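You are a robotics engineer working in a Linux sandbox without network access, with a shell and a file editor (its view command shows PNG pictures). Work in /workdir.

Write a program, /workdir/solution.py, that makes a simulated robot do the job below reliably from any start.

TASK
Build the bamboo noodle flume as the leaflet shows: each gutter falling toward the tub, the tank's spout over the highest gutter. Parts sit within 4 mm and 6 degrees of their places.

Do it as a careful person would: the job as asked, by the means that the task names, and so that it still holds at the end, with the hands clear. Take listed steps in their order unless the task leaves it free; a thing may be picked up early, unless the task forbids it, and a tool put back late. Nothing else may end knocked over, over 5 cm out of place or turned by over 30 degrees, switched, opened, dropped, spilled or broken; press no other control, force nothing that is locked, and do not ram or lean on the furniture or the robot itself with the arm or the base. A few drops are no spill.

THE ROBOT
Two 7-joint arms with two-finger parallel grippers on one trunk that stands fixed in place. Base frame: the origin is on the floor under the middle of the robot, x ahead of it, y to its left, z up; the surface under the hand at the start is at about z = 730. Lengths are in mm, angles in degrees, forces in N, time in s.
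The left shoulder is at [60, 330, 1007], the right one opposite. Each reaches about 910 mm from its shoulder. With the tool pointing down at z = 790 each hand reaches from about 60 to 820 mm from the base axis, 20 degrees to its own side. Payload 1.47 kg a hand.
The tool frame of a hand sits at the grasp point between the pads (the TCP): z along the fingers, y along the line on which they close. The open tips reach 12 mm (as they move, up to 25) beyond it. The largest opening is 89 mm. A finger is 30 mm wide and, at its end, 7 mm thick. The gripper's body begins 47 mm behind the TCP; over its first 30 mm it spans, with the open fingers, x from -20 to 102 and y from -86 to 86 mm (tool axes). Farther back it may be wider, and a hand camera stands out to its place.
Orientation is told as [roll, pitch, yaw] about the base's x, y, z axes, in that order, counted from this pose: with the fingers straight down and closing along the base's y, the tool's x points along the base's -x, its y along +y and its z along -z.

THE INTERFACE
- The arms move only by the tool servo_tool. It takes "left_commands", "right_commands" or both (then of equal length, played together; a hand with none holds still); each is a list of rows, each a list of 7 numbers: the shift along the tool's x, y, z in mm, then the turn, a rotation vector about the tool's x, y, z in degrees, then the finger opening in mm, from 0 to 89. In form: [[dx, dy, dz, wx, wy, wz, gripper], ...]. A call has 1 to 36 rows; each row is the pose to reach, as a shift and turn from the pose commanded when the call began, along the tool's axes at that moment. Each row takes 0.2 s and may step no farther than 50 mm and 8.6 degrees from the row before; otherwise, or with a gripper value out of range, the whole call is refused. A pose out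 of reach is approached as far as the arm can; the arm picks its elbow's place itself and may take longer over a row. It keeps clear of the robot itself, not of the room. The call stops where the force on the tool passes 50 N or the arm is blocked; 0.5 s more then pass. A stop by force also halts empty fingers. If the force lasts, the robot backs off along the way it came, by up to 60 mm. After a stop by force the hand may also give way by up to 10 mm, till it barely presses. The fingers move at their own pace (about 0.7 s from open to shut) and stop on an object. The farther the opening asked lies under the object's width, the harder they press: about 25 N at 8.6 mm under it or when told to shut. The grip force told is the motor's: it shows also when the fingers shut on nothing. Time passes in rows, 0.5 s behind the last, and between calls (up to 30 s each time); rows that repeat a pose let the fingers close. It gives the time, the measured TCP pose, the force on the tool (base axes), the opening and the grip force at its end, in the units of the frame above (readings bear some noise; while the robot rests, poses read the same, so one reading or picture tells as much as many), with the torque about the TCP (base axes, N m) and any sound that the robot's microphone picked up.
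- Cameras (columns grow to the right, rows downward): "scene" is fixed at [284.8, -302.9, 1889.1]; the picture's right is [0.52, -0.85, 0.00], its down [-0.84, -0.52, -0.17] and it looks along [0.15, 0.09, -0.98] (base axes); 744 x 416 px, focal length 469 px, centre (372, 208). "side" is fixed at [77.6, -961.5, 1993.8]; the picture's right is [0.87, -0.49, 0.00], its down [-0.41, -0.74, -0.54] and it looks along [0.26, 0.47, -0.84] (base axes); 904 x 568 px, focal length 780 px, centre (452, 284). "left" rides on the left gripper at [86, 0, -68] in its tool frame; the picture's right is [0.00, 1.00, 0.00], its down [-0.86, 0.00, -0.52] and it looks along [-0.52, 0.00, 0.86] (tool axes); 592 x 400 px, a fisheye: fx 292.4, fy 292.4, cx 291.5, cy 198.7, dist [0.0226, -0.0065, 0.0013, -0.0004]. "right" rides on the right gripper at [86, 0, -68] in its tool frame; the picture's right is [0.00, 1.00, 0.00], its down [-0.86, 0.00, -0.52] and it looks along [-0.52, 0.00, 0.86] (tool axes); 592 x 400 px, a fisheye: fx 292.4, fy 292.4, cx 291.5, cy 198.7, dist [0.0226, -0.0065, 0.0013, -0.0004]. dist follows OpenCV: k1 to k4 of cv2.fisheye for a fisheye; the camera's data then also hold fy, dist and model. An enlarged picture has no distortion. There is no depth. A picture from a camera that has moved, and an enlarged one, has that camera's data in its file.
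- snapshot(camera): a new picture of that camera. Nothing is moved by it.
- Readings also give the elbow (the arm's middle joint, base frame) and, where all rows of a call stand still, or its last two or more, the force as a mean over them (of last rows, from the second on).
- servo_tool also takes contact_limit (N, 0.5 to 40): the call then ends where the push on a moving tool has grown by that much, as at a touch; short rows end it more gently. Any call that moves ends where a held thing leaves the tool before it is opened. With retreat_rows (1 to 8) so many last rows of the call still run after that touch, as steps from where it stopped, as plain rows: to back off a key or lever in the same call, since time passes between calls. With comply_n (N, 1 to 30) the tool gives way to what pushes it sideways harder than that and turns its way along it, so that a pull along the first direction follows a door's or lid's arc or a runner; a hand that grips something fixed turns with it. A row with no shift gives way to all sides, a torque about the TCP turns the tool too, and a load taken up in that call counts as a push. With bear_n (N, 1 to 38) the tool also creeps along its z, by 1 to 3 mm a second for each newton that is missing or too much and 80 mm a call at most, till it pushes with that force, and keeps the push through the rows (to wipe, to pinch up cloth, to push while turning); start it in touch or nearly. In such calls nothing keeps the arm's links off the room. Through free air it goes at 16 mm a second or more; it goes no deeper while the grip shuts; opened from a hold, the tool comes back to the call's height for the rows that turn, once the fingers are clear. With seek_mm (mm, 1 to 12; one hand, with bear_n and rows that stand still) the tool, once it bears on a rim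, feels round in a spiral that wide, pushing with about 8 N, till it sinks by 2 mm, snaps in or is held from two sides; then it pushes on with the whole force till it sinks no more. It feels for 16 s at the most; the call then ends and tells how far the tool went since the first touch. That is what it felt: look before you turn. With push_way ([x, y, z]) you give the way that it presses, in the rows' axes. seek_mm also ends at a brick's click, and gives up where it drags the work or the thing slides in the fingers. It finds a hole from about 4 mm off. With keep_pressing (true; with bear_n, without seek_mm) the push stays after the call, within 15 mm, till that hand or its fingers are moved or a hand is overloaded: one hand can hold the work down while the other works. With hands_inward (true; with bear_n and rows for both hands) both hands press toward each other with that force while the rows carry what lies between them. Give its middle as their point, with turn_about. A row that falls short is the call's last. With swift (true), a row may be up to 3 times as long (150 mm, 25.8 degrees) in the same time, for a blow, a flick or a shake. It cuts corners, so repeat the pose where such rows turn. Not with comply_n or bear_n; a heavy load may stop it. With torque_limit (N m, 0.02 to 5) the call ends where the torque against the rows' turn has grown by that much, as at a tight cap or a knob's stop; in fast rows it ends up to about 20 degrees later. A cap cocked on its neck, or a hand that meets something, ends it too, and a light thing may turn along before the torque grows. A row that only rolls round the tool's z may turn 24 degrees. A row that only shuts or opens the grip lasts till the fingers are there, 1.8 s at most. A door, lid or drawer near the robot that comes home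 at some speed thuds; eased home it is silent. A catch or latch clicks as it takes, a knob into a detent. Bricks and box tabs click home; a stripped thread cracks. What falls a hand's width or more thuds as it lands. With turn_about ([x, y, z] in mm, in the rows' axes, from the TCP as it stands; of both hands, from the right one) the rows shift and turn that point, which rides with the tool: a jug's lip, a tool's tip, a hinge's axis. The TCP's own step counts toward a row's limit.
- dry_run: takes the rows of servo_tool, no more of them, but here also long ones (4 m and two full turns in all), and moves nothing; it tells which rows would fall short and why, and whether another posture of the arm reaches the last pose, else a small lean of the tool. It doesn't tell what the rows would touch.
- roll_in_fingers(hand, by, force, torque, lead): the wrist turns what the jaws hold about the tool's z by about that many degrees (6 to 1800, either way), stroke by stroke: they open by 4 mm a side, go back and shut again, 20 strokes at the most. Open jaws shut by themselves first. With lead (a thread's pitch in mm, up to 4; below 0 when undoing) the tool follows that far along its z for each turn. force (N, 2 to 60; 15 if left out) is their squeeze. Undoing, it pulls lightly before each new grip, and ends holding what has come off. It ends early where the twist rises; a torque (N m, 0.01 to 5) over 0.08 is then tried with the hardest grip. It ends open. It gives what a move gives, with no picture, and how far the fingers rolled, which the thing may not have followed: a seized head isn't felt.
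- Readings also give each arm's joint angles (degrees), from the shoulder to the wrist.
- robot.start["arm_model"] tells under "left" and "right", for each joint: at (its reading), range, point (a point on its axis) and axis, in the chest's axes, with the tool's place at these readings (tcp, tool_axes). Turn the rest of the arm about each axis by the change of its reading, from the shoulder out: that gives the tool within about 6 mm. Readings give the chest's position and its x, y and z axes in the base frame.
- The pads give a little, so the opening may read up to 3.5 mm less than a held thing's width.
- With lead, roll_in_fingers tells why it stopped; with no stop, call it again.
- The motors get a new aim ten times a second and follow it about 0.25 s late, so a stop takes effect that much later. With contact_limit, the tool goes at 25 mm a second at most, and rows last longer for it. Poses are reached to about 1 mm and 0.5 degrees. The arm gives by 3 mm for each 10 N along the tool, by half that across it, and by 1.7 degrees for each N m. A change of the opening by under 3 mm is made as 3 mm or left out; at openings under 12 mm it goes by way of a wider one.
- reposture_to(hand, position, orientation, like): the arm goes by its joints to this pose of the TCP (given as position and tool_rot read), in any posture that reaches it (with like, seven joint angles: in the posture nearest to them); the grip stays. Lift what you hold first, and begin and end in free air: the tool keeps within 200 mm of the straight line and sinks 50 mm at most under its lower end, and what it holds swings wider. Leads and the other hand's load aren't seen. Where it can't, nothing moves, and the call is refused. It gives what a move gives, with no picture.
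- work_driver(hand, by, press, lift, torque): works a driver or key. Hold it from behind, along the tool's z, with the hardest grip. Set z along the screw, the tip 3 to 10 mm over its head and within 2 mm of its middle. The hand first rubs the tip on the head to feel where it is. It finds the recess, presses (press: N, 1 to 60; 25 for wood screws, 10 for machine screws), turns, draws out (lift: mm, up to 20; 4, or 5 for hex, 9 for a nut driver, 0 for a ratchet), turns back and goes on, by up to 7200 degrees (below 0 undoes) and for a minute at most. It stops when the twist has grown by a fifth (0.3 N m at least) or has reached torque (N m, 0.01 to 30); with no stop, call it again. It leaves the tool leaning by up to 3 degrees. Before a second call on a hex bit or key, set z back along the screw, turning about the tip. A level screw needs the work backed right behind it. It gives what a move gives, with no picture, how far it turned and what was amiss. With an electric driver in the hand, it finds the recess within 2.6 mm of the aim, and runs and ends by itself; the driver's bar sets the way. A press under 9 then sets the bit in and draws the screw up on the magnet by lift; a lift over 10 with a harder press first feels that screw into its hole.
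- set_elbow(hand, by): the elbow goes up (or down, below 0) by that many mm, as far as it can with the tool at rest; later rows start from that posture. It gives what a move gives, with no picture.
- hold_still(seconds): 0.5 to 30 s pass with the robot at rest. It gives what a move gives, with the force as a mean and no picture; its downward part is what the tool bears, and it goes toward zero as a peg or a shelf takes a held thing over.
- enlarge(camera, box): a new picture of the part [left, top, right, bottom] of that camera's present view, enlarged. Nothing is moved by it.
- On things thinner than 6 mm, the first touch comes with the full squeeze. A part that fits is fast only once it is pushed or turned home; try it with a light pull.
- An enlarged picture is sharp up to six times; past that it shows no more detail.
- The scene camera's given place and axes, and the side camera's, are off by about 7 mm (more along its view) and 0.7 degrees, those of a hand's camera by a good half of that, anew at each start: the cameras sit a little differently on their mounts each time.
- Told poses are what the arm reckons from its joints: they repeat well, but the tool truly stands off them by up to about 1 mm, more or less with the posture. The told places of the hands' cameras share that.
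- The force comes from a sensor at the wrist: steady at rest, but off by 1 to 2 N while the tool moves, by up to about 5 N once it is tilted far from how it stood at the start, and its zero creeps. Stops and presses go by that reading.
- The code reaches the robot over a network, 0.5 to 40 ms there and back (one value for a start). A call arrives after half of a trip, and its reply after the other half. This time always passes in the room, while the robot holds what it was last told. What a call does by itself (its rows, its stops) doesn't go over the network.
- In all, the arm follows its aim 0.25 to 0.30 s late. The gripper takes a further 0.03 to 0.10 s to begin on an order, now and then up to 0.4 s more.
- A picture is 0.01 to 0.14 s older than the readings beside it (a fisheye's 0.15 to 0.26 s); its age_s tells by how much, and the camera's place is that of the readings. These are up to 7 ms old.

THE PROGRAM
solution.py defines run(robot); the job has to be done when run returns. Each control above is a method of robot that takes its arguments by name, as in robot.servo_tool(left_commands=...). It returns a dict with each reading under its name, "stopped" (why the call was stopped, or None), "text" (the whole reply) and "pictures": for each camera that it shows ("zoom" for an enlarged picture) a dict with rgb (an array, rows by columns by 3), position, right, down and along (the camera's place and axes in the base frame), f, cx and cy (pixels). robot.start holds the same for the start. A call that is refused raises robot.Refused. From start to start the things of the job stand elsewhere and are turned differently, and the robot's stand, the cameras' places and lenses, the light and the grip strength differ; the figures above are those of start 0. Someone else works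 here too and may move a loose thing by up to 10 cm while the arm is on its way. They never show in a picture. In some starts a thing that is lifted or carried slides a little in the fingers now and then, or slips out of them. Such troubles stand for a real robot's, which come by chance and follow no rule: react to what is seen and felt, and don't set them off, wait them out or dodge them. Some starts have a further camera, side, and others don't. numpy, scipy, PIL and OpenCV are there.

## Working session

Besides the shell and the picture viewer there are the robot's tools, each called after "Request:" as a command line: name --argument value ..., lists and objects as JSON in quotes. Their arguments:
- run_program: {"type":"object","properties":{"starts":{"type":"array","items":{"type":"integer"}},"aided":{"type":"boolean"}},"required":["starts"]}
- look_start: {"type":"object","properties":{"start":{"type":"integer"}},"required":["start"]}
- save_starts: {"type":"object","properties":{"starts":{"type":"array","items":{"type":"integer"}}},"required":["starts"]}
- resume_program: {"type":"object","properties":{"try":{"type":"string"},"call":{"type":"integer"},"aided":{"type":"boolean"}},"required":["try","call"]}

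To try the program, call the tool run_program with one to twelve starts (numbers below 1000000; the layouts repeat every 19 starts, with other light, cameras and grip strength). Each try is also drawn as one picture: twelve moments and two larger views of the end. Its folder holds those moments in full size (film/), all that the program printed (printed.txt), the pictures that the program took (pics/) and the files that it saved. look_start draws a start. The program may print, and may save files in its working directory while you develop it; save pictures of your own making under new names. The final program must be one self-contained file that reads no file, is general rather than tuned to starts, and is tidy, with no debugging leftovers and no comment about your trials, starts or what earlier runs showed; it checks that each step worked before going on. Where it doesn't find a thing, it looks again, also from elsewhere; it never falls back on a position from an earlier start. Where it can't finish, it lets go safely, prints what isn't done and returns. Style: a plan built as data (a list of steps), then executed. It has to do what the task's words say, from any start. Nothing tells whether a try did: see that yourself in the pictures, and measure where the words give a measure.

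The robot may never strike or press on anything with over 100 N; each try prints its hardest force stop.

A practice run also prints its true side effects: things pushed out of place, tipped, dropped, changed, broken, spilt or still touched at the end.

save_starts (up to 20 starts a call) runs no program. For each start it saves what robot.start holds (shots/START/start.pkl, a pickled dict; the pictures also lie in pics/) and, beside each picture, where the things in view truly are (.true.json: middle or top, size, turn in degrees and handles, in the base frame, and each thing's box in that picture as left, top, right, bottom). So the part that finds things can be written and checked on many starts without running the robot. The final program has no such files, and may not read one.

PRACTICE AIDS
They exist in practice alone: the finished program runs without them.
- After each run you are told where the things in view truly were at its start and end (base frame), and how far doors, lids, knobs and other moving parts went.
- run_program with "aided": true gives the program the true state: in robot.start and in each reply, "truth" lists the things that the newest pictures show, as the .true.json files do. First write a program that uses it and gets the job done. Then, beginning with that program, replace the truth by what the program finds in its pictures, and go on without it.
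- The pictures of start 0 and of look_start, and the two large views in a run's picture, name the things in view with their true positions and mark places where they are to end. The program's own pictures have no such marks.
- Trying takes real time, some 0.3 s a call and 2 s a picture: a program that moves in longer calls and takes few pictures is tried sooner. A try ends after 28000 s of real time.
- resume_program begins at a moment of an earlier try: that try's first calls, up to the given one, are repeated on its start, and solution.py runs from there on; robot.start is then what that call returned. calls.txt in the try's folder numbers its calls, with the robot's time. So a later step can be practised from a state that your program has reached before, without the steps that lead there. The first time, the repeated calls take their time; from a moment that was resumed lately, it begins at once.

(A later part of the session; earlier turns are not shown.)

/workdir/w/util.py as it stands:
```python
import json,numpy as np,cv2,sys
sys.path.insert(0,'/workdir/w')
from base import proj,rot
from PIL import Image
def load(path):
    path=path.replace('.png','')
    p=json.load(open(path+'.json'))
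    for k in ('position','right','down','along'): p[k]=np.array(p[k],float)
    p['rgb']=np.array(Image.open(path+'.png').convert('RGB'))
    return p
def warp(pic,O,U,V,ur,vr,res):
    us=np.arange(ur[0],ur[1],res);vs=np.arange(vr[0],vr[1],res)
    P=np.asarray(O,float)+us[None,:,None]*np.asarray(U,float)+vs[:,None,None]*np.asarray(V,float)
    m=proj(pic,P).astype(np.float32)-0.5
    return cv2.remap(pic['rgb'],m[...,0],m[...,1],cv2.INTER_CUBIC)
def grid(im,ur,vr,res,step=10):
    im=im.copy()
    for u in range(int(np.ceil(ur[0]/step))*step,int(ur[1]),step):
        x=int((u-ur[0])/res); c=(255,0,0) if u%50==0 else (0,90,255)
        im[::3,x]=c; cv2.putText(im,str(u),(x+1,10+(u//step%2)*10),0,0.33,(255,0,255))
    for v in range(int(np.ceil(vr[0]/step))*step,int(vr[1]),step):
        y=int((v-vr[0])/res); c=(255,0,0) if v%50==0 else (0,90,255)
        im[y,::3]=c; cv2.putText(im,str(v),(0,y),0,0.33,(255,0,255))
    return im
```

```bash
cd /workdir && sed -n 1481,2025p solution.py
```

```text
TANK_SEAT = (POST_XS[6], FLUME_Y, shoulder_of("tank post"))
STEPS = [
    Step("tub", "tub", (TUB_X, FLUME_Y, RECESS_FLOOR), BOARD_TOP - RECESS_FLOOR, 0, ()),
    Step("basket", "basket", (TUB_X, FLUME_Y, RECESS_FLOOR + 8.3), 29, 3, ("tub",)),
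    post_step(7, "tank post"),
    post_step(6, "long post"),
    post_step(5, "long post"),
    post_step(4, "medium post"),
    post_step(3, "medium post"),
    post_step(2, "short post"),
    post_step(1, "short post"),
    gutter_step("lowest gutter", 1, "short post"),
    gutter_step("middle gutter", 3, "medium post", "lowest gutter"),
    gutter_step("highest gutter", 5, "long post", "middle gutter"),
    Step("tank", "tank", TANK_SEAT, PEG, 0, ("post 7", "highest gutter")),
    Step("lid", "lid", np.add(TANK_SEAT, [0, 0, 73]), 7, 0, ("tank",)),
    Step("first cup", "cup", (CUP_XS[1], CUP_Y, RECESS_FLOOR), BOARD_TOP - RECESS_FLOOR, 0, ()),
    Step("second cup", "cup", (CUP_XS[0], CUP_Y, RECESS_FLOOR), BOARD_TOP - RECESS_FLOOR, 0, ()),
]

SURVEY = {"right": [(370, -700), (630, -700), (630, -450), (630, -200), (370, -200), (370, -450)],
          "left": [(370, 300), (370, 50), (630, 50), (630, 300)]}
SURVEY_HEIGHT = 1050.0
PATCHES = lattice([400, -780], [700, 400], 300)
MOST_TRIES = 16
NUDGES = [(0, 0), (0, 0), *(1.6 * rays(4, -45)[[0, 2, 1, 3], :2]), (0, 0)]


def misfit(thing, goal):
    """How far (mm) and by what angle a thing is off a pose; a round thing's spin doesn't count."""
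    axes = (2, 0) if thing.shape.period else (2,)
    return (np.linalg.norm(thing.middle - goal.out(thing.shape.height / 2 * EZ)),
            max(angle_between(thing.pose.R[:, k], goal.R[:, k]) for k in axes))


def sits_at(thing, goal, leeway=1.0):
    shift, angle = misfit(thing, goal)
    return shift < 3.2 * leeway and angle < 4.5 * leeway


class Job:
    def __init__(self, robot):
        self.world = World()
        self.hands = [Hand(robot, "left"), Hand(robot, "right")]
        self.done = {}                              # step name: the part in its place
        self.doubted = set()                        # done steps whose parts may have been knocked
        self.tries = Counter()
        self.shunned = {step.name: [] for step in STEPS}    # the grasps that have failed in each

    def use(self, hand):
        """Gets the other hand out of this one's way, and this one out of a cramped posture."""
        for other in self.hands:
            if other is not hand or hand.is_wound_up:
                other.park(self.world.relief())
        return hand

    # Looking

    def sweep(self, shift=(0, 0)):
        views = []
        for hand in self.hands:
            self.use(hand).opening = 89.0
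            for spot in np.add(SURVEY[hand.side], shift):
                goal = hand.within_reach(Pose([*spot, SURVEY_HEIGHT], attitude(0, 30)))
                hand.travel(goal, self.world.relief(), SURVEY_HEIGHT - 30)
                views.append(hand.look())
        return views

    def calibration_views(self, hand):
        """Near views of the board with the hand turned to either side and leaning."""
        board, views = self.world.board.pose, []
        centre = board.out([np.clip(board.into(hand.shoulder)[0], -220, 220), 0, 0])
        for back, left, heading, lean in ((20, -60, -80, 0), (20, 0, 0, 0), (20, 60, 80, 0), (50, 0, 0, 30)):
            goal = hand.within_reach(Pose(centre + [-back, left, 225], attitude(heading, lean)))
            goal = goal.at_height(max(goal.p[2], hand.clear_height(goal, self.world.relief(), 30)))
            self.use(hand).travel(hand.within_reach(goal), self.world.relief(), TABLE + TALLEST_PART + 25)
            views.append(hand.look())
        return views

    def calibrate(self, views, relief):
        """Calibrates each camera on its own, as the arms needn't agree on where the board is."""
        board = self.world.board
        a, b = [calibrate(hand.mount, [v for v in views if v.mount is hand.mount], board.pose, relief)
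                for hand in self.hands]
        board.pose = Pose((a.p + b.p) / 2, spin(bearing(a.R[:, 0] + b.R[:, 0])))

    def survey(self):
        world, views = self.world, []
        for hand in self.hands:
            hand.unfold()
        for shift in ((0, 0), (90, 120), (-40, -120)):
            views += self.sweep(shift)
            world.take_stock(views, ("board", "leaflet"))
            if not world.missing().keys() & {"board", "leaflet"}:
                break
        if world.board is None:
            raise Trouble("the board is nowhere to be seen")
        near = [view for hand in self.hands[::-1] for view in self.calibration_views(hand)]
        self.calibrate(views + near, Relief([]))
        world.take_stock(views + near[3::4])
        self.calibrate(views + near, world.relief(world.board))
        if world.missing().keys() - set(FITTINGS):
            world.take_stock(views + near + self.sweep((90, 120)))

    def move_over(self, point, hand=None, distance=230, aside=0, slant=0):
        """Aims a camera at a point from above: the given hand's, or that which gets there best."""
        relief = self.world.relief()
        options = [(h.viewpoint(point, relief, distance, aside, slant), h)
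                   for h in ([hand] if hand else self.hands)]
        (_, tool), hand = min(options, key=lambda option: option[0][0] + 0.5 * option[1].parked)
        self.use(hand).travel(tool, relief)
        if hand.opening < 89:
            hand.set_opening(89)
        return hand

    def scrutinize(self, thing):
        """Settles how a part lies by enlarged views from two sides; returns whether it is there."""
        hand, views, shape = None, [], thing.shape
        for aside in (-50, 50):
            hand = self.move_over(thing.middle, hand, 200, aside, slant=25)
            views.append(hand.look(np.vstack([thing.hull, ring(shape.radius, 0) + thing.middle])))
        for any_way in (thing.tilt > 15 or thing.kind == "tank", False):
            starts = [pose for pose in shape.lookalikes(thing.pose, any_way)
                      if pose.out(shape.cloud)[:, 2].min() > TABLE - 12] or [thing.pose]
            quality, seen = best_fit(thing.kind, starts, views, self.world.relief(thing),
                                     tumbling(shape, thing.pose.R), 8)
            thing.pose = seen.pose
        if thing.ends_in_doubt and Thing(thing.kind, thing.pose * GUTTER_TWIN).tilt < 2.5:
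            thing.pose = thing.pose * GUTTER_TWIN
        if thing.tilt < 2.5:
            thing.pose = Pose(thing.pose.p, spin(bearing(thing.pose.R[:, 0])))
        return quality > 0.6

    def seek(self, views, centre):
        """Adds the missing parts that the views show around a spot, standing or fallen."""
        phantoms = {kind: [] for kind in SHAPES}
        for thing in self.world.discover(views, centre - 230, centre + 230, fallen_too=True):
            guess, earlier = thing.pose, phantoms[thing.kind]
            if len(earlier) > 2 or any(sits_at(thing, pose) for pose in earlier):
                self.world.things.remove(thing)
            elif thing.kind not in FITTINGS and not self.scrutinize(thing):
                self.world.things.remove(thing)
                earlier.append(guess)

    def search(self, kind, sweep_shift=(0, 0)):
        """Looks for a missing part: where it was, from above and from the sides, then all over."""
        world, views = self.world, []
        centre, wanted = world.last_seen.get(kind, world.board.pose.p)[:2], world.missing()[kind]
        for shift, aside in (((0, 0), 0), ((0, 90), -40), ((0, -90), 40), ((-80, 0), 0), ((80, 0), 0)):
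            point = np.array([*(centre + shift), TABLE + 40])
            views.append(self.move_over(point, distance=300, aside=aside).look())
            world.forget_absent(views[-1])
            if len(views) in (3, 5):
                self.seek(views, centre)
                if world.missing()[kind] < wanted:
                    return
        views += self.sweep(sweep_shift)
        for patch in sorted(PATCHES, key=lambda patch: np.linalg.norm(patch - centre)):
            if world.missing()[kind] >= wanted:
                self.seek(views, patch)

    def check_surroundings(self, view):
        """Finds again the parts that someone has moved; the plan is then made anew."""
        absent = self.world.forget_absent(view)
        for thing in absent:
            if self.world.missing()[thing.kind]:
                self.search(thing.kind)
        if absent:
            raise Moved(f"the {absent[0].kind} wasn't where it had been")

    def find_again(self, thing):
        self.world.forget(thing)
        self.search(thing.kind)

    def relocate(self, thing):
        """Learns how a part has come to lie, near its expected pose or elsewhere."""
        if not self.scrutinize(thing):
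            self.find_again(thing)

    def look_anew(self, kind):
        """Seeks the missing parts of a kind with fresh views, or else the loose ones."""
        if self.world.missing()[kind]:
            self.search(kind, (90, 120))
        else:
            for thing in self.world.loose(kind):
                self.find_again(thing)

    def confirm(self, thing, hand):
        """Refines a loose part's pose from an enlarged view."""
        starts = thing.shape.lookalikes(thing.pose)
        ways = (tumbling(thing.shape, thing.pose.R, 5) if thing.tilt > 0.1
                else np.vstack([sliding(thing.shape, 5), motions([2 * EZ])]))
        views = [hand.look(thing.hull)]
        quality, seen = best_fit(thing.kind, starts, views, self.world.relief(thing), ways, 7)
        if quality < 0.6:
            self.find_again(thing)
            raise Moved(f"the {thing.kind} wasn't where it had been")
        thing.pose = seen.pose

    def locate_board(self, hand):
        """Takes the board's pose from a near view, which cancels the arm's own errors there."""
        world, view = self.world, hand.look()
        if hand.load:
            view = view.without(hand.load.hull)
        known, relief = world.board.pose, world.relief(world.board, hand.load)
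        about = np.array([*hand.tool.p[:2], TABLE + BOARD_TOP])
        ways, quality = motions([4 * EX, 4 * EY, 2 * EZ], [0.6 * EZ]), 0.5
        for reach, if_under in ((0, 1), (16, 0.75), (104, 0.45)):
            if not 0 < quality < if_under:
                return
            shifts = lattice([-reach, -reach, 0], [reach, reach, 0], 8)
            quality, seen = best_fit("board", map(known.shifted, shifts), [view], relief, ways, 8, about,
                                     least=14 + reach)
            if quality > (0.85 if reach else 0.75):
                world.set_board(seen.pose.at_height(TABLE))
                return

    def locate_load(self, hand):
        """Measures how the part sits in the fingers, where it may have slid or turned."""
        thing, (x, y, z) = hand.load, hand.tool.R.T
        views = [hand.look(np.vstack([thing.hull, thing.hull - 15 * EZ]))]
        about, relief = hand.tool.out(10 * EZ), self.world.relief(thing)
        if share_in_sight(thing, views[0], relief) < 0.55:
            return
        swing = min(6.0, np.degrees(5 / max(thing.shape.height, thing.shape.radius)))
        rolls = thing.kind == "gutter" or hand.grip.slope != 0
        turns = [swing * y, (5 if rolls else 0.7) * x] + [2 * z] * bool(thing.shape.period or rolls)
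        ways = motions([3 * x, 1.5 * y, 3 * z], turns)
        quality, seen = best_fit(thing.kind, [thing.pose], views, relief, ways, 6, about)
        for pitches in ((0,), (-2 * swing, 2 * swing, -4 * swing, 4 * swing)):
            if quality > 0.9:
                break
            starts = [thing.pose.turned(turn(pitch * y + roll * x), about).shifted(-slide * EZ)
                      for pitch in pitches for slide in range(-5, 31, 5)
                      for roll in ((0, -10, 10, -20, 20) if rolls else (0,))]
            other = best_fit(thing.kind, starts, views, relief, ways, 6, about, least=25)
            if other[0] > max(quality + 0.08, 0.72):
                quality, seen = other
        if quality > 0.6:
            hand.held, thing.pose = hand.tool.inverse() * seen.pose, seen.pose

    def look_at_seat(self, thing, step, hand):
        """Fits a part near its seat in an enlarged view; returns the quality and the fitted part.
        A view of the tank counts only if it shows the spout, whichever way that points."""
        self.locate_board(hand)
        goal, shape = self.world.board.pose * Pose(step.seat), thing.shape
        swing = min(4.0, np.degrees(4 / max(shape.height, shape.radius)))
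        ways = motions(3.5 * np.eye(3), [swing * EX, swing * EY] + [2 * swing * EZ] * bool(shape.period))
        starts = [goal.shifted(z * EZ) for z in (0, step.entry / 2, step.entry)]
        if thing.kind == "tank":
            starts += [goal * Pose(R=spin(angle)) for angle in range(8, 360, 8)]
        view, relief = hand.look(thing.hull), self.world.relief(thing)
        quality, seen = best_fit(thing.kind, starts, [view], relief, ways)
        if thing.kind == "tank" and not shows_spin(seen, view, relief):
            quality = 0.0
        return quality, seen

    def verify(self, thing, step, hand=None):
        """Counts a step as done if its part is seen on the seat, and else learns where that is.
        The given hand first looks from where it stands."""
        world, seat = self.world, Pose(step.seat)
        for aside in (None, 0, 60, -60)[hand is None:]:
            if aside is not None:
                hand = self.move_over(thing.pose.out(thing.shape.height * EZ), hand, 180, aside, slant=25)
            quality, seen = self.look_at_seat(thing, step, hand)
            if quality > 0.6 and sits_at(seen, world.board.pose * seat):
                break
        else:
            self.undo(step.name)
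            thing.pose = seen.pose if quality > 0.6 else thing.pose
            self.relocate(thing)
            if thing not in world.things or not sits_at(thing, world.board.pose * seat, 1.2):
                raise Moved(f"the {thing.kind} isn't in its place")
        thing.seat, thing.pose = seat, world.board.pose * seat
        self.done[step.name] = thing

    # Handling

    def choose(self, things, goal, shunned, direct=True):
        """The best plan for one of the things. Where it is awkward or impossible to bring one
        straight to the goal, the plan may end on the table, where it can be gripped anew."""
        plans = [plan for thing in things if direct and not thing.ends_in_doubt
                 for plan in plan_moves(self.hands, thing, [goal], self.world.relief(thing), shunned)]
        if not any(plan.cost < 14 for plan in plans):
            plans += [plan for thing in things for plan in self.relays(thing, goal, shunned)]
        return min(plans, key=lambda plan: plan.cost, default=None)

    def relays(self, thing, goal, shunned):
        """A few plans that leave a thing on the table: upright, where a hand can take it on to
        the goal, or else still lying, where a hand has the room to stand it up."""
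        relief, plans = self.world.relief(thing), []
        cleared = self.world.relief(thing, *self.world.strays())
        for lying in (False, True)[:1 + (thing.tilt > 45)]:
            rests = self.world.resting_places(thing, thing.flat_attitude if lying else np.eye(3))
            for first in plan_moves(self.hands, thing, itertools.islice(rests, 120), relief, shunned):
                laid = Thing(thing.kind, first.goal)
                then = Pose([*laid.middle[:2], TABLE], goal.R) if lying else goal
                plans += [first._replace(cost=first.cost + onward.cost + 3 + 6 * lying, direct=False)
                          for onward in plan_moves(self.hands, laid, [then], cleared)]
                if len(plans) == 10:
                    break
            if any(plan.cost < 25 for plan in plans):
                break
        return plans

    def take(self, plan):
        """Grips the part and lifts it a little."""
        hand, thing, grip = self.use(plan.hand), plan.thing, plan.grip
        tool = thing.pose * plan.grasp
        back = way_out(thing.pose, tool)
        hover = tool.shifted((grip.depth + 25) * back)
        hand.opening = grip.opening
        hand.travel(hover, self.world.relief(), careful=True)
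        self.check_surroundings(hand.look())
        self.confirm(thing, hand)
        planned, tool = tool, thing.pose * plan.grasp
        if (np.linalg.norm(tool.p - planned.p) > 12 or not np.allclose(tool.R, planned.R, atol=0.3)
                or hand.crowding(tool.shifted(2 * EZ), (grip.width,), self.world.relief(thing)) == np.inf):
            raise Moved(f"the {thing.kind} wasn't where it had been")
        hand.settle(tool.shifted((grip.depth + 15) * back), np.zeros(3))
        if hand.feel(back * (back @ (tool.p - hand.tool.p)), 5, 5) and back @ (hand.tool.p - tool.p) > 3:
            hand.go(hover)
            raise Trouble(f"the fingers met something above the {thing.kind}")
        hand.set_opening(0)
        if not max(grip.least_gap, grip.width - 6) <= hand.gap <= grip.width + 5:
            hand.set_opening(grip.opening)
            hand.go(hover)
            raise Trouble(f"the fingers didn't close on the {thing.kind}")
        held = hand.tool.inverse() * thing.pose
        centred = (plan.grasp.inverse().p[1] - held.p[1]) * EY
        hand.load, hand.held, hand.grip = thing, held.shifted(centred), grip
        if hand.feel(22 * EZ, 12, 5):
            raise Trouble(f"the {thing.kind} is stuck")
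        expected = thing.middle
        self.locate_load(hand)
        if (expected - thing.middle)[2] > 0.55 * grip.depth:
            raise Trouble(f"the {thing.kind} has slid to the fingertips")

    def goal_for_load(self, hand, goal):
        """The goal, spun to suit the way that the part now sits in the hand; None if none does."""
        cost, turned = best_spin(hand, hand.grip, hand.held.inverse(), hand.load.kind, goal,
                                 self.world.relief(hand.load))
        return goal * turned if cost < np.inf else None

    def set_down(self, hand, goal, entry=0.0, drop=0.0, on_board=False):
        """Brings the load over its goal, lines it up by eye and lowers it till it rests there."""
        world, thing = self.world, hand.load
        seat = world.board.pose.inverse() * goal

        def height():
            return thing.pose.p[2] - goal.p[2] - drop

        hand.travel(goal.shifted((entry + 32) * EZ) * hand.held.inverse(), world.relief(thing), careful=True)
        self.locate_load(hand)
        for nudge in NUDGES:
            for _ in range(3):
                if on_board:
                    self.locate_board(hand)
                    goal = world.board.pose * seat
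                shift, angle = misfit(thing, goal.at_height(thing.pose.p[2]))
                hand.settle(goal.shifted([*nudge, entry + 7]) * hand.held.inverse(), hand.held.p)
                if shift < 4 and angle < 3:
                    break
                self.locate_load(hand)
            hand.feel(-(height() + (0 if drop else 5)) * EZ, 5, 2)
            if 2 < height() < entry - 1 and not drop:
                hand.feel(-(height() + 4) * EZ, 10, 1.5)
            self.locate_load(hand)
            if height() < 2.8:
                self.let_go(hand)
                thing.pose = goal.shifted((thing.pose.p - goal.p) * [1, 1, 0])
                return
            hand.rise(max(entry + 12 - drop - height(), 8))
            self.locate_load(hand)
        raise Trouble(f"the {thing.kind} doesn't go into its place")

    def let_go(self, hand):
        hand.load = None
        hand.set_opening(hand.grip.opening)
        hand.send(hand.between(hand.tool, hand.tool.shifted((hand.grip.depth + 16) * EZ), 8, 7.5))

    def put_aside(self, hand, origin):
        """Leaves the load where it came from, or else at a free spot, or else right below."""
        thing = hand.load
        places = itertools.islice(self.world.resting_places(thing), 60)
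        if origin.R[2, 2] > 0.999 and origin.p[2] < TABLE + HOLE_FLOOR + 3:
            places = itertools.chain([origin], places)
        goals = filter(None, (self.goal_for_load(hand, place) for place in places))
        for goal in itertools.islice(goals, 3):
            try:
                self.set_down(hand, goal, BOARD_TOP - HOLE_FLOOR if goal.p[2] > TABLE + 4 else 0)
                return
            except Slipped:
                raise
            except Trouble as trouble:
                print(f"Putting the {thing.kind} aside: {trouble}")
        hand.feel((TABLE - 5 - thing.hull[:, 2].min()) * EZ, 5, 4)
        self.let_go(hand)

    def move(self, plan, step=None):
        """Carries out a plan that ends on a step's seat, or on the table; the hand ends empty."""
        hand, thing, origin = plan.hand, plan.thing, plan.thing.pose
        try:
            try:
                self.take(plan)
                goal = self.goal_for_load(hand, plan.goal)
                if goal is None:
                    raise Trouble(f"the {thing.kind} sits badly in the fingers")
                if step:                            # a part that is dropped lands nearer the hand
                    to_hand = unit(((goal * hand.held.inverse()).p - goal.p) * [1, 1, 0])
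                    aim = goal.shifted(-step.drop * (EZ + 0.4 * to_hand))
                    self.set_down(hand, aim, step.entry, step.drop, True)
                else:
                    self.set_down(hand, goal)
            except Trouble as trouble:
                if not isinstance(trouble, (Moved, Slipped)):
                    self.doubt(hand.tool.p, 120)
                if hand.load and not isinstance(trouble, Slipped):
                    self.put_aside(hand, origin)
                raise
        except Slipped:
            hand.load = None
            self.doubt(thing.middle, 170)
            hand.rise(40)
            self.find_again(thing)
            raise

    # Going through the steps

    def options(self, step):
        """What may be moved for a step, as (parts, the step that they are for, whether they may go
        there now). Parts that lie on the board are in the way and come first; those that stand
        close to the wanted ones come last."""
        def aside(things):
            for thing in things:
                own = next(s for s in STEPS if s.kind == thing.kind and s.name not in self.done)
                if self.tries[own.name] < MOST_TRIES:
                    yield [thing], own, own is step and strays == [thing]

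        strays, wanted = self.world.strays(), self.world.loose(step.kind)
        yield from aside(strays)
        yield wanted, step, True
        yield from aside(self.world.neighbours(wanted))

    def next_plan(self, step):
        """The next move for a step, and the step that the moved part is for. A part that stands is
        looked at from afar before the plan is final."""
        for things, purpose, direct in self.options(step):
            goal = self.world.board.pose * Pose(np.add(purpose.seat, purpose.drop * EZ))
            plan = self.choose(things, goal, self.shunned[purpose.name], direct)
            self.tries[purpose.name] += plan is not None
            if plan and plan.thing.tilt < 15:
                self.check_surroundings(self.move_over(plan.thing.middle, plan.hand).look())
                self.confirm(plan.thing, plan.hand)
                plan = self.choose([plan.thing], goal, self.shunned[purpose.name], direct)
            if plan:
                return plan, purpose
        self.tries[step.name] += MOST_TRIES // 4
        self.look_anew(step.kind)
        raise Moved(f"no {step.kind} was seen where a hand could take it")

    def attempt(self, step):
        """Makes one move for a step, unless its part is there already, and checks the outcome."""
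        for thing in self.world.loose(step.kind):
            if sits_at(thing, self.world.board.pose * Pose(step.seat)):
                self.tries[step.name] += 1
                self.verify(thing, step)
                return
        plan, purpose = self.next_plan(step)
        thing, tool = plan.thing, plan.thing.pose * plan.grasp
        if thing in self.world.strays():
            self.doubt(thing.middle, max(thing.shape.height / 2, thing.shape.radius) + 25)
        try:
            self.move(plan, step if plan.direct else None)
        except Trouble as trouble:
            if not isinstance(trouble, (Moved, Slipped)):
                self.shunned[purpose.name].append((plan.hand, tool.R))
            raise
        if plan.direct:
            self.verify(thing, step, plan.hand)
        elif thing.tilt > 45:
            self.relocate(thing)

    def doubt(self, point, reach):
        """Notes that the placed parts around a point may have been knocked."""
        self.doubted |= {name for name, thing in self.done.items()
                         if np.hypot(*(thing.hull - point)[:, :2].T).min() < reach}

    def inspect(self, step):
        """Settles a doubt. A covered part can't be seen; it is judged by the part on top of it."""
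        self.doubted.remove(step.name)
        if step.name in self.done and not self.world.is_covered(self.done[step.name]):
            self.verify(self.done[step.name], step)

    def undo(self, name):
        """Counts a step as not done, and with it those that need it."""
        if name in self.done:
            self.done.pop(name).seat = None
            for step in STEPS:
                if name in step.needs:
                    self.undo(step.name)

    def work(self):
        """Settles the doubts from the top down, and does the open steps in their order."""
        while True:
            tasks = [(self.inspect, s) for s in STEPS[::-1] if s.name in self.doubted]
            tasks += [(self.attempt, s) for s in STEPS if s.name not in self.done
                      and self.tries[s.name] < MOST_TRIES and self.done.keys() >= set(s.needs)]
            if not tasks:
                return
            action, step = tasks[0]
            try:
                action(step)
            except Trouble as trouble:
                print(f"{step.name}: {trouble}")
                if not isinstance(trouble, (Moved, Slipped)):
                    self.clear_hands()

    def build(self):
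        """Builds the flume and then looks it over, till a look finds nothing more to do."""
        self.survey()
        self.work()
        for _ in range(3):
            self.doubted, tries = set(self.done), self.tries.copy()
            self.work()
            if self.tries == tries:
                return

    def clear_hands(self):
        for hand in self.hands:
            try:
                hand.park(self.world.relief())
            except Trouble as trouble:
                print(f"Parking: {trouble}")


def run(robot):
    job = Job(robot)
    try:
        job.build()
    except Trouble as trouble:
        print(f"Stopped: {trouble}")
    job.clear_hands()
    left = [step.name for step in STEPS if step.name not in job.done]
    print("Not done: " + ", ".join(left) if left else "The flume is built.")
```

Request:
run_program --starts '[99,100,101,102,103,107]' --aided false

```text
start 99: the program ran to its end; ended at 1141 s after 798 calls; force stops 0; side effects: none; picture: runs/027_start99/film.png
truly, at the start (base frame, mm): flume board middle [687.0, -150.0, 740.0], turned -90.0 degrees; tank post middle [550.0, 18.0, 817.0], turned -90.0 degrees; long post middle [550.0, -262.0, 801.0], turned -90.0 degrees; long post middle [550.0, -94.0, 801.0], turned -90.0 degrees; medium post middle [544.0, -382.0, 778.0], turned -127.0 degrees; medium post middle [472.0, -482.0, 778.0], turned 77.0 degrees; short post middle [550.0, -38.0, 769.0], turned -90.0 degrees; short post middle [798.0, -96.0, 762.0], turned 179.0 degrees; bamboo gutter middle [461.0, 89.0, 752.0], turned 94.0 degrees; bamboo gutter middle [468.0, -111.0, 752.0], turned -77.0 degrees; bamboo gutter middle [474.0, -326.0, 752.0], turned -93.0 degrees; bamboo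 tank middle [628.0, 223.0, 770.0], turned 75.0 degrees; tank lid middle [528.0, 268.0, 743.0], turned 80.0 degrees; noodle tub middle [817.0, -555.0, 749.0], turned 79.0 degrees; straining basket middle [619.0, -626.0, 752.0], turned 1.0 degrees; dipping cup middle [558.0, 109.0, 758.0], turned -97.0 degrees
truly, at the end (base frame, mm): flume board middle [687.0, -150.0, 740.0], turned -90.0 degrees; tank post middle [710.0, 125.0, 817.0], turned -59.0 degrees; long post middle [711.0, -29.0, 801.0], turned -80.0 degrees; long post middle [710.0, 51.0, 801.0], turned -39.0 degrees; medium post middle [709.0, -88.0, 785.0], turned -8.0 degrees; medium post middle [710.0, -169.0, 785.0], turned 131.0 degrees; short post middle [710.0, -229.0, 769.0], turned -54.0 degrees; short post middle [710.0, -309.0, 769.0], turned -131.0 degrees; bamboo gutter middle [710.0, -269.0, 812.0], turned -90.0 degrees; bamboo gutter middle [710.0, -128.0, 844.0], turned -90.0 degrees; bamboo gutter middle [711.0, 12.0, 876.0], turned -90.0 degrees; bamboo tank middle [710.0, 110.0, 926.0], turned -90.0 degrees; tank lid middle [710.0, 125.0, 972.0], turned 140.0 degrees; noodle tub middle [711.0, -390.0, 762.0], turned 51.0 degrees; straining basket middle [711.0, -390.0, 772.0], turned 22.0 degrees; dipping cup middle [644.0, -59.0, 771.0], turned -148.0 degrees
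post 7: the tank post slipped out of the fingers
post 6: the long post slipped out of the fingers
post 3: the medium post has slid to the fingertips
The flume is built.

start 100: the program ran to its end; ended at 1174 s after 858 calls; force stops 0; side effects: none; picture: runs/027_start100/film.png
truly, at the start (base frame, mm): flume board middle [537.0, -250.0, 740.0], turned -90.0 degrees; tank post middle [408.0, -63.0, 817.0], turned -89.0 degrees; long post middle [410.0, -342.0, 801.0], turned -89.0 degrees; long post middle [409.0, -174.0, 801.0], turned -89.0 degrees; medium post middle [536.0, -750.0, 778.0], turned 100.0 degrees; medium post middle [409.0, -230.0, 785.0], turned -89.0 degrees; short post middle [501.0, 109.0, 762.0], turned -154.0 degrees; short post middle [654.0, -336.0, 762.0], turned 61.0 degrees; bamboo gutter middle [298.0, -22.0, 752.0], turned -87.0 degrees; bamboo gutter middle [344.0, -225.0, 752.0], turned -91.0 degrees; bamboo gutter middle [313.0, -475.0, 752.0], turned -88.0 degrees; bamboo tank middle [597.0, 197.0, 770.0], turned -12.0 degrees; tank lid middle [442.0, 203.0, 743.0], turned 61.0 degrees; noodle tub middle [721.0, -657.0, 749.0], turned 158.0 degrees; straining basket middle [421.0, -707.0, 752.0], turned 146.0 degrees; dipping cup middle [375.0, 63.0, 758.0], turned 70.0 degrees
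truly, at the end (base frame, mm): flume board middle [537.0, -250.0, 740.0], turned -90.0 degrees; tank post middle [560.0, 25.0, 817.0], turned -61.0 degrees; long post middle [560.0, -129.0, 801.0], turned -70.0 degrees; long post middle [561.0, -49.0, 801.0], turned -79.0 degrees; medium post middle [560.0, -189.0, 785.0], turned -150.0 degrees; medium post middle [560.0, -269.0, 785.0], turned -99.0 degrees; short post middle [560.0, -410.0, 769.0], turned 56.0 degrees; short post middle [560.0, -329.0, 769.0], turned 130.0 degrees; bamboo gutter middle [560.0, -368.0, 812.0], turned -90.0 degrees; bamboo gutter middle [560.0, -88.0, 876.0], turned -90.0 degrees; bamboo gutter middle [560.0, -229.0, 844.0], turned -90.0 degrees; bamboo tank middle [560.0, 11.0, 926.0], turned -91.0 degrees; tank lid middle [561.0, 26.0, 972.0], turned 50.0 degrees; noodle tub middle [559.0, -491.0, 762.0], turned 137.0 degrees; straining basket middle [561.0, -491.0, 772.0], turned 177.0 degrees; dipping cup middle [493.0, -159.0, 771.0], turned 15.0 degrees
post 7: the tank post slipped out of the fingers
middle gutter: the gutter slipped out of the fingers
highest gutter: the gutter slipped out of the fingers
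The flume is built.

start 101: the program ran to its end; ended at 947 s after 711 calls; force stops 0; side effects: none; picture: runs/027_start101/film.png
truly, at the start (base frame, mm): flume board middle [637.0, -150.0, 740.0], turned -90.0 degrees; tank post middle [506.0, 14.0, 817.0], turned -92.0 degrees; long post middle [494.0, -266.0, 801.0], turned -92.0 degrees; long post middle [501.0, -98.0, 801.0], turned -92.0 degrees; medium post middle [491.0, -322.0, 785.0], turned -92.0 degrees; medium post middle [770.0, -157.0, 778.0], turned -15.0 degrees; short post middle [546.0, 203.0, 762.0], turned -54.0 degrees; short post middle [412.0, -361.0, 762.0], turned 82.0 degrees; bamboo gutter middle [427.0, 186.0, 752.0], turned -94.0 degrees; bamboo gutter middle [416.0, -142.0, 752.0], turned -98.0 degrees; bamboo gutter middle [409.0, -486.0, 752.0], turned -87.0 degrees; bamboo tank middle [701.0, 216.0, 770.0], turned -83.0 degrees; tank lid middle [513.0, 130.0, 743.0], turned 178.0 degrees; noodle tub middle [745.0, -609.0, 749.0], turned -31.0 degrees; straining basket middle [574.0, -593.0, 752.0], turned -107.0 degrees; dipping cup middle [641.0, 373.0, 758.0], turned 114.0 degrees
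truly, at the end (base frame, mm): flume board middle [637.0, -150.0, 740.0], turned -90.0 degrees; tank post middle [660.0, 125.0, 817.0], turned -73.0 degrees; long post middle [660.0, -29.0, 801.0], turned -122.0 degrees; long post middle [660.0, 50.0, 801.0], turned -113.0 degrees; medium post middle [660.0, -89.0, 785.0], turned 28.0 degrees; medium post middle [660.0, -169.0, 785.0], turned -54.0 degrees; short post middle [660.0, -229.0, 769.0], turned -34.0 degrees; short post middle [660.0, -310.0, 769.0], turned -118.0 degrees; bamboo gutter middle [660.0, -269.0, 812.0], turned -90.0 degrees; bamboo gutter middle [660.0, -128.0, 844.0], turned -90.0 degrees; bamboo gutter middle [660.0, 11.0, 876.0], turned -90.0 degrees; bamboo tank middle [661.0, 111.0, 926.0], turned -90.0 degrees; tank lid middle [661.0, 126.0, 972.0], turned 137.0 degrees; noodle tub middle [660.0, -391.0, 762.0], turned 0.0 degrees; straining basket middle [660.0, -389.0, 772.0], turned -87.0 degrees; dipping cup middle [593.0, -59.0, 771.0], turned 85.0 degrees
The flume is built.

start 102: the program ran to its end; ended at 3190 s after 2635 calls; force stops 0; side effects: none; picture: runs/027_start102/film.png
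truly, at the start (base frame, mm): flume board middle [637.0, -300.0, 740.0], turned -90.0 degrees; tank post middle [515.0, -124.0, 817.0], turned -91.0 degrees; long post middle [510.0, -404.0, 801.0], turned -91.0 degrees; long post middle [513.0, -236.0, 801.0], turned -91.0 degrees; medium post middle [571.0, -681.0, 778.0], turned -148.0 degrees; medium post middle [508.0, -579.0, 778.0], turned -24.0 degrees; short post middle [509.0, -50.0, 762.0], turned 142.0 degrees; short post middle [770.0, -461.0, 762.0], turned -55.0 degrees; bamboo gutter middle [434.0, -101.0, 752.0], turned -90.0 degrees; bamboo gutter middle [402.0, -290.0, 752.0], turned -98.0 degrees; bamboo gutter middle [410.0, -472.0, 752.0], turned -79.0 degrees; bamboo tank middle [574.0, 189.0, 770.0], turned 85.0 degrees; tank lid middle [513.0, 82.0, 743.0], turned -38.0 degrees; noodle tub middle [730.0, -700.0, 749.0], turned 165.0 degrees; straining basket middle [542.0, -789.0, 752.0], turned -1.0 degrees; dipping cup middle [728.0, 131.0, 758.0], turned -82.0 degrees
truly, at the end (base frame, mm): flume board middle [637.0, -300.0, 740.0], turned -90.0 degrees; tank post middle [660.0, -25.0, 817.0], turned -82.0 degrees; long post middle [659.0, -178.0, 801.0], turned -71.0 degrees; long post middle [660.0, -99.0, 801.0], turned -41.0 degrees; medium post middle [660.0, -239.0, 785.0], turned -52.0 degrees; medium post middle [660.0, -318.0, 785.0], turned 11.0 degrees; short post middle [660.0, -459.0, 769.0], turned 27.0 degrees; short post middle [660.0, -380.0, 769.0], turned 25.0 degrees; bamboo gutter middle [659.0, -419.0, 812.0], turned -90.0 degrees; bamboo gutter middle [552.0, -223.0, 762.0], turned -89.0 degrees; bamboo gutter middle [660.0, -279.0, 844.0], turned -89.0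 degrees; bamboo tank middle [574.0, 189.0, 770.0], turned 85.0 degrees; tank lid middle [513.0, 82.0, 743.0], turned -38.0 degrees; noodle tub middle [661.0, -539.0, 762.0], turned 177.0 degrees; straining basket middle [661.0, -541.0, 772.0], turned 31.0 degrees; dipping cup middle [556.0, 105.0, 755.0], turned -178.0 degrees
tub: the tub wasn't where it had been
highest gutter: the gutter slipped out of the fingers
highest gutter: the gutter wasn't where it had been
highest gutter: no gutter was seen where a hand could take it
highest gutter: no gutter was seen where a hand could take it
highest gutter: no gutter was seen where a hand could take it
highest gutter: no gutter was seen where a hand could take it
first cup: the cup doesn't go into its place
first cup: the cup doesn't go into its place
first cup: the cup doesn't go into its place
first cup: the cup slipped out of the fingers
first cup: the cup doesn't go into its place
first cup: the cup doesn't go into its place
first cup: the cup doesn't go into its place
first cup: the cup doesn't go into its place
first cup: the cup slipped out of the fingers
first cup: the cup doesn't go into its place
first cup: the cup doesn't go into its place
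first cup: the cup doesn't go into its place
first cup: the cup doesn't go into its place
first cup: the cup doesn't go into its place
first cup: the cup doesn't go into its place
first cup: the cup doesn't go into its place
Not done: highest gutter, tank, lid, first cup

start 103: the program ran to its end; ended at 1571 s after 1289 calls; force stops 0; side effects: none; picture: runs/027_start103/film.png
truly, at the start (base frame, mm): flume board middle [587.0, -150.0, 740.0], turned -90.0 degrees; tank post middle [444.0, 32.0, 817.0], turned -89.0 degrees; long post middle [451.0, -248.0, 801.0], turned -89.0 degrees; long post middle [447.0, -80.0, 801.0], turned -89.0 degrees; medium post middle [452.0, -304.0, 785.0], turned -89.0 degrees; medium post middle [448.0, -136.0, 785.0], turned -89.0 degrees; short post middle [728.0, 66.0, 762.0], turned 128.0 degrees; short post middle [449.0, -192.0, 769.0], turned -89.0 degrees; bamboo gutter middle [353.0, 51.0, 752.0], turned -94.0 degrees; bamboo gutter middle [359.0, -163.0, 752.0], turned -96.0 degrees; bamboo gutter middle [347.0, -343.0, 752.0], turned -93.0 degrees; bamboo tank middle [703.0, 284.0, 770.0], turned 85.0 degrees; tank lid middle [382.0, 221.0, 743.0], turned 61.0 degrees; noodle tub middle [815.0, -527.0, 749.0], turned -65.0 degrees; straining basket middle [399.0, -584.0, 752.0], turned -112.0 degrees; dipping cup middle [513.0, 211.0, 758.0], turned 107.0 degrees
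truly, at the end (base frame, mm): flume board middle [587.0, -150.0, 740.0], turned -90.0 degrees; tank post middle [610.0, 126.0, 817.0], turned -69.0 degrees; long post middle [610.0, -29.0, 801.0], turned -59.0 degrees; long post middle [610.0, 52.0, 801.0], turned -58.0 degrees; medium post middle [611.0, -169.0, 785.0], turned -69.0 degrees; medium post middle [610.0, -89.0, 785.0], turned -99.0 degrees; short post middle [611.0, -309.0, 769.0], turned 155.0 degrees; short post middle [611.0, -228.0, 769.0], turned 35.0 degrees; bamboo gutter middle [610.0, 12.0, 876.0], turned -90.0 degrees; bamboo gutter middle [610.0, -128.0, 844.0], turned -90.0 degrees; bamboo gutter middle [611.0, -268.0, 812.0], turned -90.0 degrees; bamboo tank middle [610.0, 110.0, 926.0], turned -90.0 degrees; tank lid middle [611.0, 126.0, 972.0], turned 61.0 degrees; noodle tub middle [611.0, -391.0, 762.0], turned -15.0 degrees; straining basket middle [611.0, -390.0, 772.0], turned -85.0 degrees; dipping cup middle [544.0, -59.0, 771.0], turned 66.0 degrees
post 6: the long post doesn't go into its place
lowest gutter: the gutter doesn't go into its place
Putting the gutter aside: the gutter doesn't go into its place
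Putting the gutter aside: the gutter doesn't go into its place
Putting the gutter aside: the gutter doesn't go into its place
lowest gutter: the gutter doesn't go into its place
The flume is built.

start 107: the program ran to its end; ended at 1145 s after 820 calls; force stops 0; side effects: none; picture: runs/027_start107/film.png
truly, at the start (base frame, mm): flume board middle [684.0, -118.0, 740.0], turned 88.0 degrees; tank post middle [541.0, 95.0, 817.0], turned -91.0 degrees; long post middle [536.0, -185.0, 801.0], turned -91.0 degrees; long post middle [539.0, -17.0, 801.0], turned -91.0 degrees; medium post middle [474.0, -474.0, 778.0], turned -99.0 degrees; medium post middle [538.0, -73.0, 785.0], turned -91.0 degrees; short post middle [555.0, 165.0, 762.0], turned -34.0 degrees; short post middle [419.0, -262.0, 762.0], turned 78.0 degrees; bamboo gutter middle [453.0, 78.0, 752.0], turned -90.0 degrees; bamboo gutter middle [470.0, -99.0, 752.0], turned -90.0 degrees; bamboo gutter middle [470.0, -294.0, 752.0], turned -90.0 degrees; bamboo tank middle [753.0, 401.0, 770.0], turned -170.0 degrees; tank lid middle [761.0, 294.0, 743.0], turned -166.0 degrees; noodle tub middle [796.0, -541.0, 749.0], turned 58.0 degrees; straining basket middle [626.0, -559.0, 752.0], turned 151.0 degrees; dipping cup middle [545.0, 292.0, 758.0], turned 48.0 degrees
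truly, at the end (base frame, mm): flume board middle [684.0, -118.0, 740.0], turned 88.0 degrees; tank post middle [654.0, -393.0, 817.0], turned -133.0 degrees; long post middle [656.0, -319.0, 801.0], turned -53.0 degrees; long post middle [658.0, -239.0, 801.0], turned -143.0 degrees; medium post middle [662.0, -98.0, 785.0], turned -61.0 degrees; medium post middle [660.0, -178.0, 785.0], turned 167.0 degrees; short post middle [664.0, -39.0, 769.0], turned -37.0 degrees; short post middle [666.0, 41.0, 769.0], turned -3.0 degrees; bamboo gutter middle [665.0, 1.0, 812.0], turned 88.0 degrees; bamboo gutter middle [657.0, -279.0, 876.0], turned 88.0 degrees; bamboo gutter middle [661.0, -140.0, 844.0], turned 89.0 degrees; bamboo tank middle [655.0, -377.0, 926.0], turned 89.0 degrees; tank lid middle [655.0, -393.0, 972.0], turned 102.0 degrees; noodle tub middle [669.0, 123.0, 762.0], turned 115.0 degrees; straining basket middle [668.0, 123.0, 772.0], turned 169.0 degrees; dipping cup middle [728.0, -69.0, 771.0], turned 136.0 degrees
tank: the tank wasn't where it had been
The flume is built.
```

View /workdir/runs/027_start102/film.png

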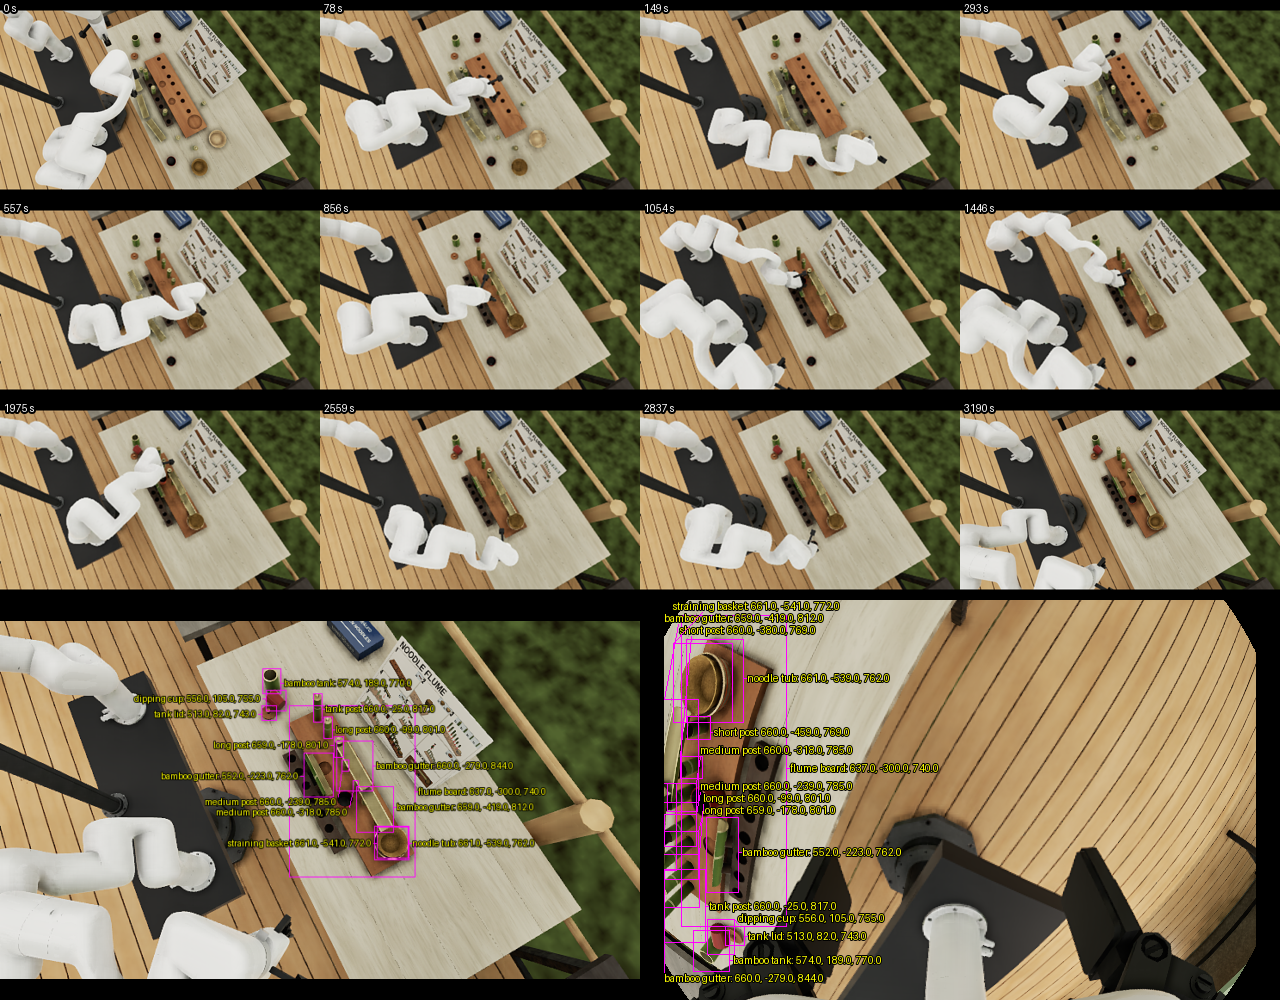

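```bash
cd /workdir; ls runs/027_start102 runs/027_start102/film; ls runs/027_start102/pics | wc -l; head -5 runs/027_start102/calls.txt; cat w/devtail.py; cat w/sh.py; cat w/dev.py | head -60
```

```text
runs/027_start102:
calls.txt
film
film.png
pics
printed.txt
solution.py

runs/027_start102/film:
00_0s.png
01_78s.png
02_149s.png
03_293s.png
04_557s.png
05_856s.png
06_1054s.png
07_1446s.png
08_1975s.png
09_2559s.png
10_2837s.png
11_3190s.png
1576
1 0.8 s servo_tool
2 4.3 s reposture_to
3 5.1 s servo_tool
4 8.6 s reposture_to
5 12.6 s servo_tool


import pickle as _pk, time as _tm, traceback as _tb
_LOG = open("log.txt", "w")
_N = [0]
def _fmt(x):
    if isinstance(x, Thing): return f"<{x.kind} {_fmt(x.pose.p)} y{bearing(x.pose.R[:,0]):.1f} t{angle_between(x.pose.R[:,2],EZ):.0f}>"
    if isinstance(x, Pose):
        a = Rotation.from_matrix(x.R @ FINGERS_DOWN).as_euler("ZXY", degrees=True)
        return f"({x.p[0]:.0f},{x.p[1]:.0f},{x.p[2]:.0f} h{a[0]:.0f} l{-a[2]:.0f} r{a[1]:.0f})"
    if isinstance(x, np.ndarray): return "[" + " ".join(f"{v:.1f}" for v in x) + "]"
    if isinstance(x, (float, np.floating)): return f"{x:.2f}"
    return str(x)
def note(*a): print(f"{_N[0]:4d}", *map(_fmt, a), file=_LOG, flush=True)
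class _Rec:
    def __init__(s, r):
        s.r = r; s.start = r.start; s.Refused = r.Refused; s.f = open("rec.pkl", "wb"); s.save("start", {}, r.start)
    def save(s, name, kw, reply):
        slim = dict(reply)
        if slim.get("pictures"): slim["pictures"] = {k: {a: b for a, b in p.items() if a != "rgb"} for k, p in slim["pictures"].items()}
        _pk.dump((name, kw, slim), s.f); s.f.flush()
    def __getattr__(s, name):
        def call(**kw):
            _N[0] += 1
            try: reply = getattr(s.r, name)(**kw)
            except s.Refused as e:
                note("REFUSED", name, e); s.save(name, kw, {"refused": str(e)}); raise
            s.save(name, kw, reply)
            extra = [l for l in reply["text"].split("\n") if not l.startswith(("left_", "right_", "chest", "clock", "left joints", "right joints", "stops so far"))]
            if name != "snapshot" and extra and (name != "hold_still" or len(extra) > 1): note("  robot:", " | ".join(extra)[:230])
            return reply
        return call
_run = run
def run(robot):
    t = _tm.time(); c = _tm.process_time()
    try: _run(_Rec(robot))
    except Exception:
        note(_tb.format_exc()); print(_tb.format_exc()[-400:])
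    note("real", _tm.time() - t, "cpu", _tm.process_time() - c)
import sys,glob,os,numpy as np,cv2,json
from PIL import Image
# usage: sh.py run from to cols scale [step] (indices into the picture list)
d=f'/workdir/runs/{sys.argv[1]}'; a,b,cols=map(int,sys.argv[2:5]); s=float(sys.argv[5]); st=int(sys.argv[6]) if len(sys.argv)>6 else 1
fs=sorted([f for f in glob.glob(d+'/pics/*.png') if not os.path.basename(f).startswith('000')],key=lambda f:int(os.path.basename(f).split('_')[0]))
calls=[l.split()[0] for l in open(d+'/calls.txt') if l.split()[-1] in('snapshot','enlarge')]
print(len(fs),len(calls)); ims=[]; W,H=int(592*s),int(400*s)
for i in list(range(len(fs)))[a:b or None:st]:
    im=np.array(Image.open(fs[i]).convert('RGB')); k=min(W/im.shape[1],H/im.shape[0]); im=cv2.resize(im,None,fx=k,fy=k,interpolation=cv2.INTER_AREA)[:H,:W]
    im=np.ascontiguousarray(np.pad(im,((0,H-im.shape[0]),(0,W-im.shape[1]),(0,0)))); cv2.putText(im,f'{i} c{calls[i]}',(3,14),0,0.45,(255,255,0),1,cv2.LINE_AA); ims.append(im)
ims+=[np.zeros_like(ims[0])]*(-len(ims)%cols)
Image.fromarray(np.vstack([np.hstack(ims[i:i+cols]) for i in range(0,len(ims),cols)])).save('/workdir/w/m1.png')
import sys,glob,json,time,re
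sys.path.insert(0,'/workdir/w')
import numpy as np, cv2
from PIL import Image
from util import load
np.set_printoptions(precision=2,suppress=True,linewidth=200)
for f in sorted(glob.glob('/workdir/src/[1-9]_*.py')): exec(compile(open(f).read(),f,'exec'))
CAMT=Pose([86,0,-68],np.array([[0,1,0],[-0.8563,0,-0.5165],[-0.5165,0,0.8563]]).T)
def mkview(f,mount,gap=89):
    p=load(f); cam=Pose(p['position'],np.transpose([p[k] for k in ('right','down','along')]))
    v=View(p,cam*CAMT.inverse(),gap,mount); v.file=f; return v
def runviews(run):
    fs=[f for f in sorted(glob.glob(f'{run}/pics/*.png')) if '/000' not in f and 'zoom' not in f]
    M=[np.zeros(6),np.zeros(6)]
    return [mkview(f,M[int('left' in f)]) for f in fs],M
PAL=np.array([[200,200,200],[220,120,40],[255,255,0],[0,200,0],[110,110,0],[20,20,20],[255,0,0],[255,0,255],[0,255,255],[0,0,255]])
def classimg(v):
    im=(v.colours@PAL+(1-v.colours.sum(1,keepdims=True))*255).reshape(400,592,3); im[~v.free]*=0.5; return im.astype(np.uint8)
def overlay(v,things,s=2,relief=None):
    im=cv2.resize(v.picture['rgb'],None,fx=s,fy=s,interpolation=cv2.INTER_CUBIC)
    for t in things:
        tr=Trace(v,t,Relief([o for o in things if o is not t]) if relief is None else relief,3)
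        P=tr.points if len(t.shape.edges) else t.pose.out(np.vstack([m[2] for m in t.shape.marks]))
        for u in (v.project(P)+.5)*s-.5:
            cv2.circle(im,(int(u[0]*16),int(u[1]*16)),10,(255,0,255),-1,cv2.LINE_AA,4)
    return im
def crop(v,things,t,s=4,size=400,relief=None):
    im=overlay(v,things,s,relief); u=((v.project(t.middle)+.5)*s).astype(int)
    im=np.pad(im,((size,size),(size,size),(0,0))); u=np.clip(u,0,[592*s,400*s])+size
    return im[u[1]-size//2:u[1]+size//2,u[0]-size//2:u[0]+size//2]
def sheet(ims,cols,out='/workdir/w/m1.png'):
    ims=list(ims)+[np.zeros_like(ims[0])]*(-len(ims)%cols)
    Image.fromarray(np.vstack([np.hstack(ims[i:i+cols]) for i in range(0,len(ims),cols)])).save(out)
_t=open('/workdir/w/devtail.py').read(); exec(_t[_t.index('def _fmt'):_t.index('def note')])
QUIET=[False]; _N=[0]
def note(*a):
    if not QUIET[0]: print(f"{_N[0]:4d}",*map(_fmt,a))
fmt=_fmt; NCALL=_N

import pickle,os
class Run:
    """Recorded calls of a try, with the pictures."""
    def __init__(s,name):
        s.dir=f'/workdir/runs/{name}'; s.R=[]; f=open(s.dir+'/rec.pkl','rb')
        while True:
            try: s.R.append(pickle.load(f))
            except Exception: break
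        fs=sorted([x for x in glob.glob(s.dir+'/pics/*.png') if not os.path.basename(x).startswith('000')],key=lambda x:int(os.path.basename(x).split('_')[0]))
        sn=[i for i,r in enumerate(s.R) if r[0] in('snapshot','enlarge')]
        if len(fs)!=len(sn): print('pics',len(fs),'snaps',len(sn))
        s.files=dict(zip(sn,fs)) if len(fs)<=len(sn) else dict(zip(sn,fs[-len(sn):]))
        s.log=open(s.dir+'/log.txt').read().split('\n')
        m=[l for l in s.log if ' mounts ' in l]
        s.mounts={'left':np.zeros(6),'right':np.zeros(6)}
        if m:
            a=re.findall(r'\[([^\]]*)\]',m[min(1,len(m)-1)]); s.mounts={'left':np.array(a[0].split(),float),'right':np.array(a[1].split(),float)}
    def reading(s,n,side):
        while f'{side}_position' not in s.R[n][2]: n-=1
        r=s.R[n][2]
        return Pose(r[f'{side}_position'],Rotation.from_euler('xyz',r[f'{side}_tool_rot'],degrees=True).as_matrix()@TOLD_ZERO),r[f'{side}_finger_gap']
```

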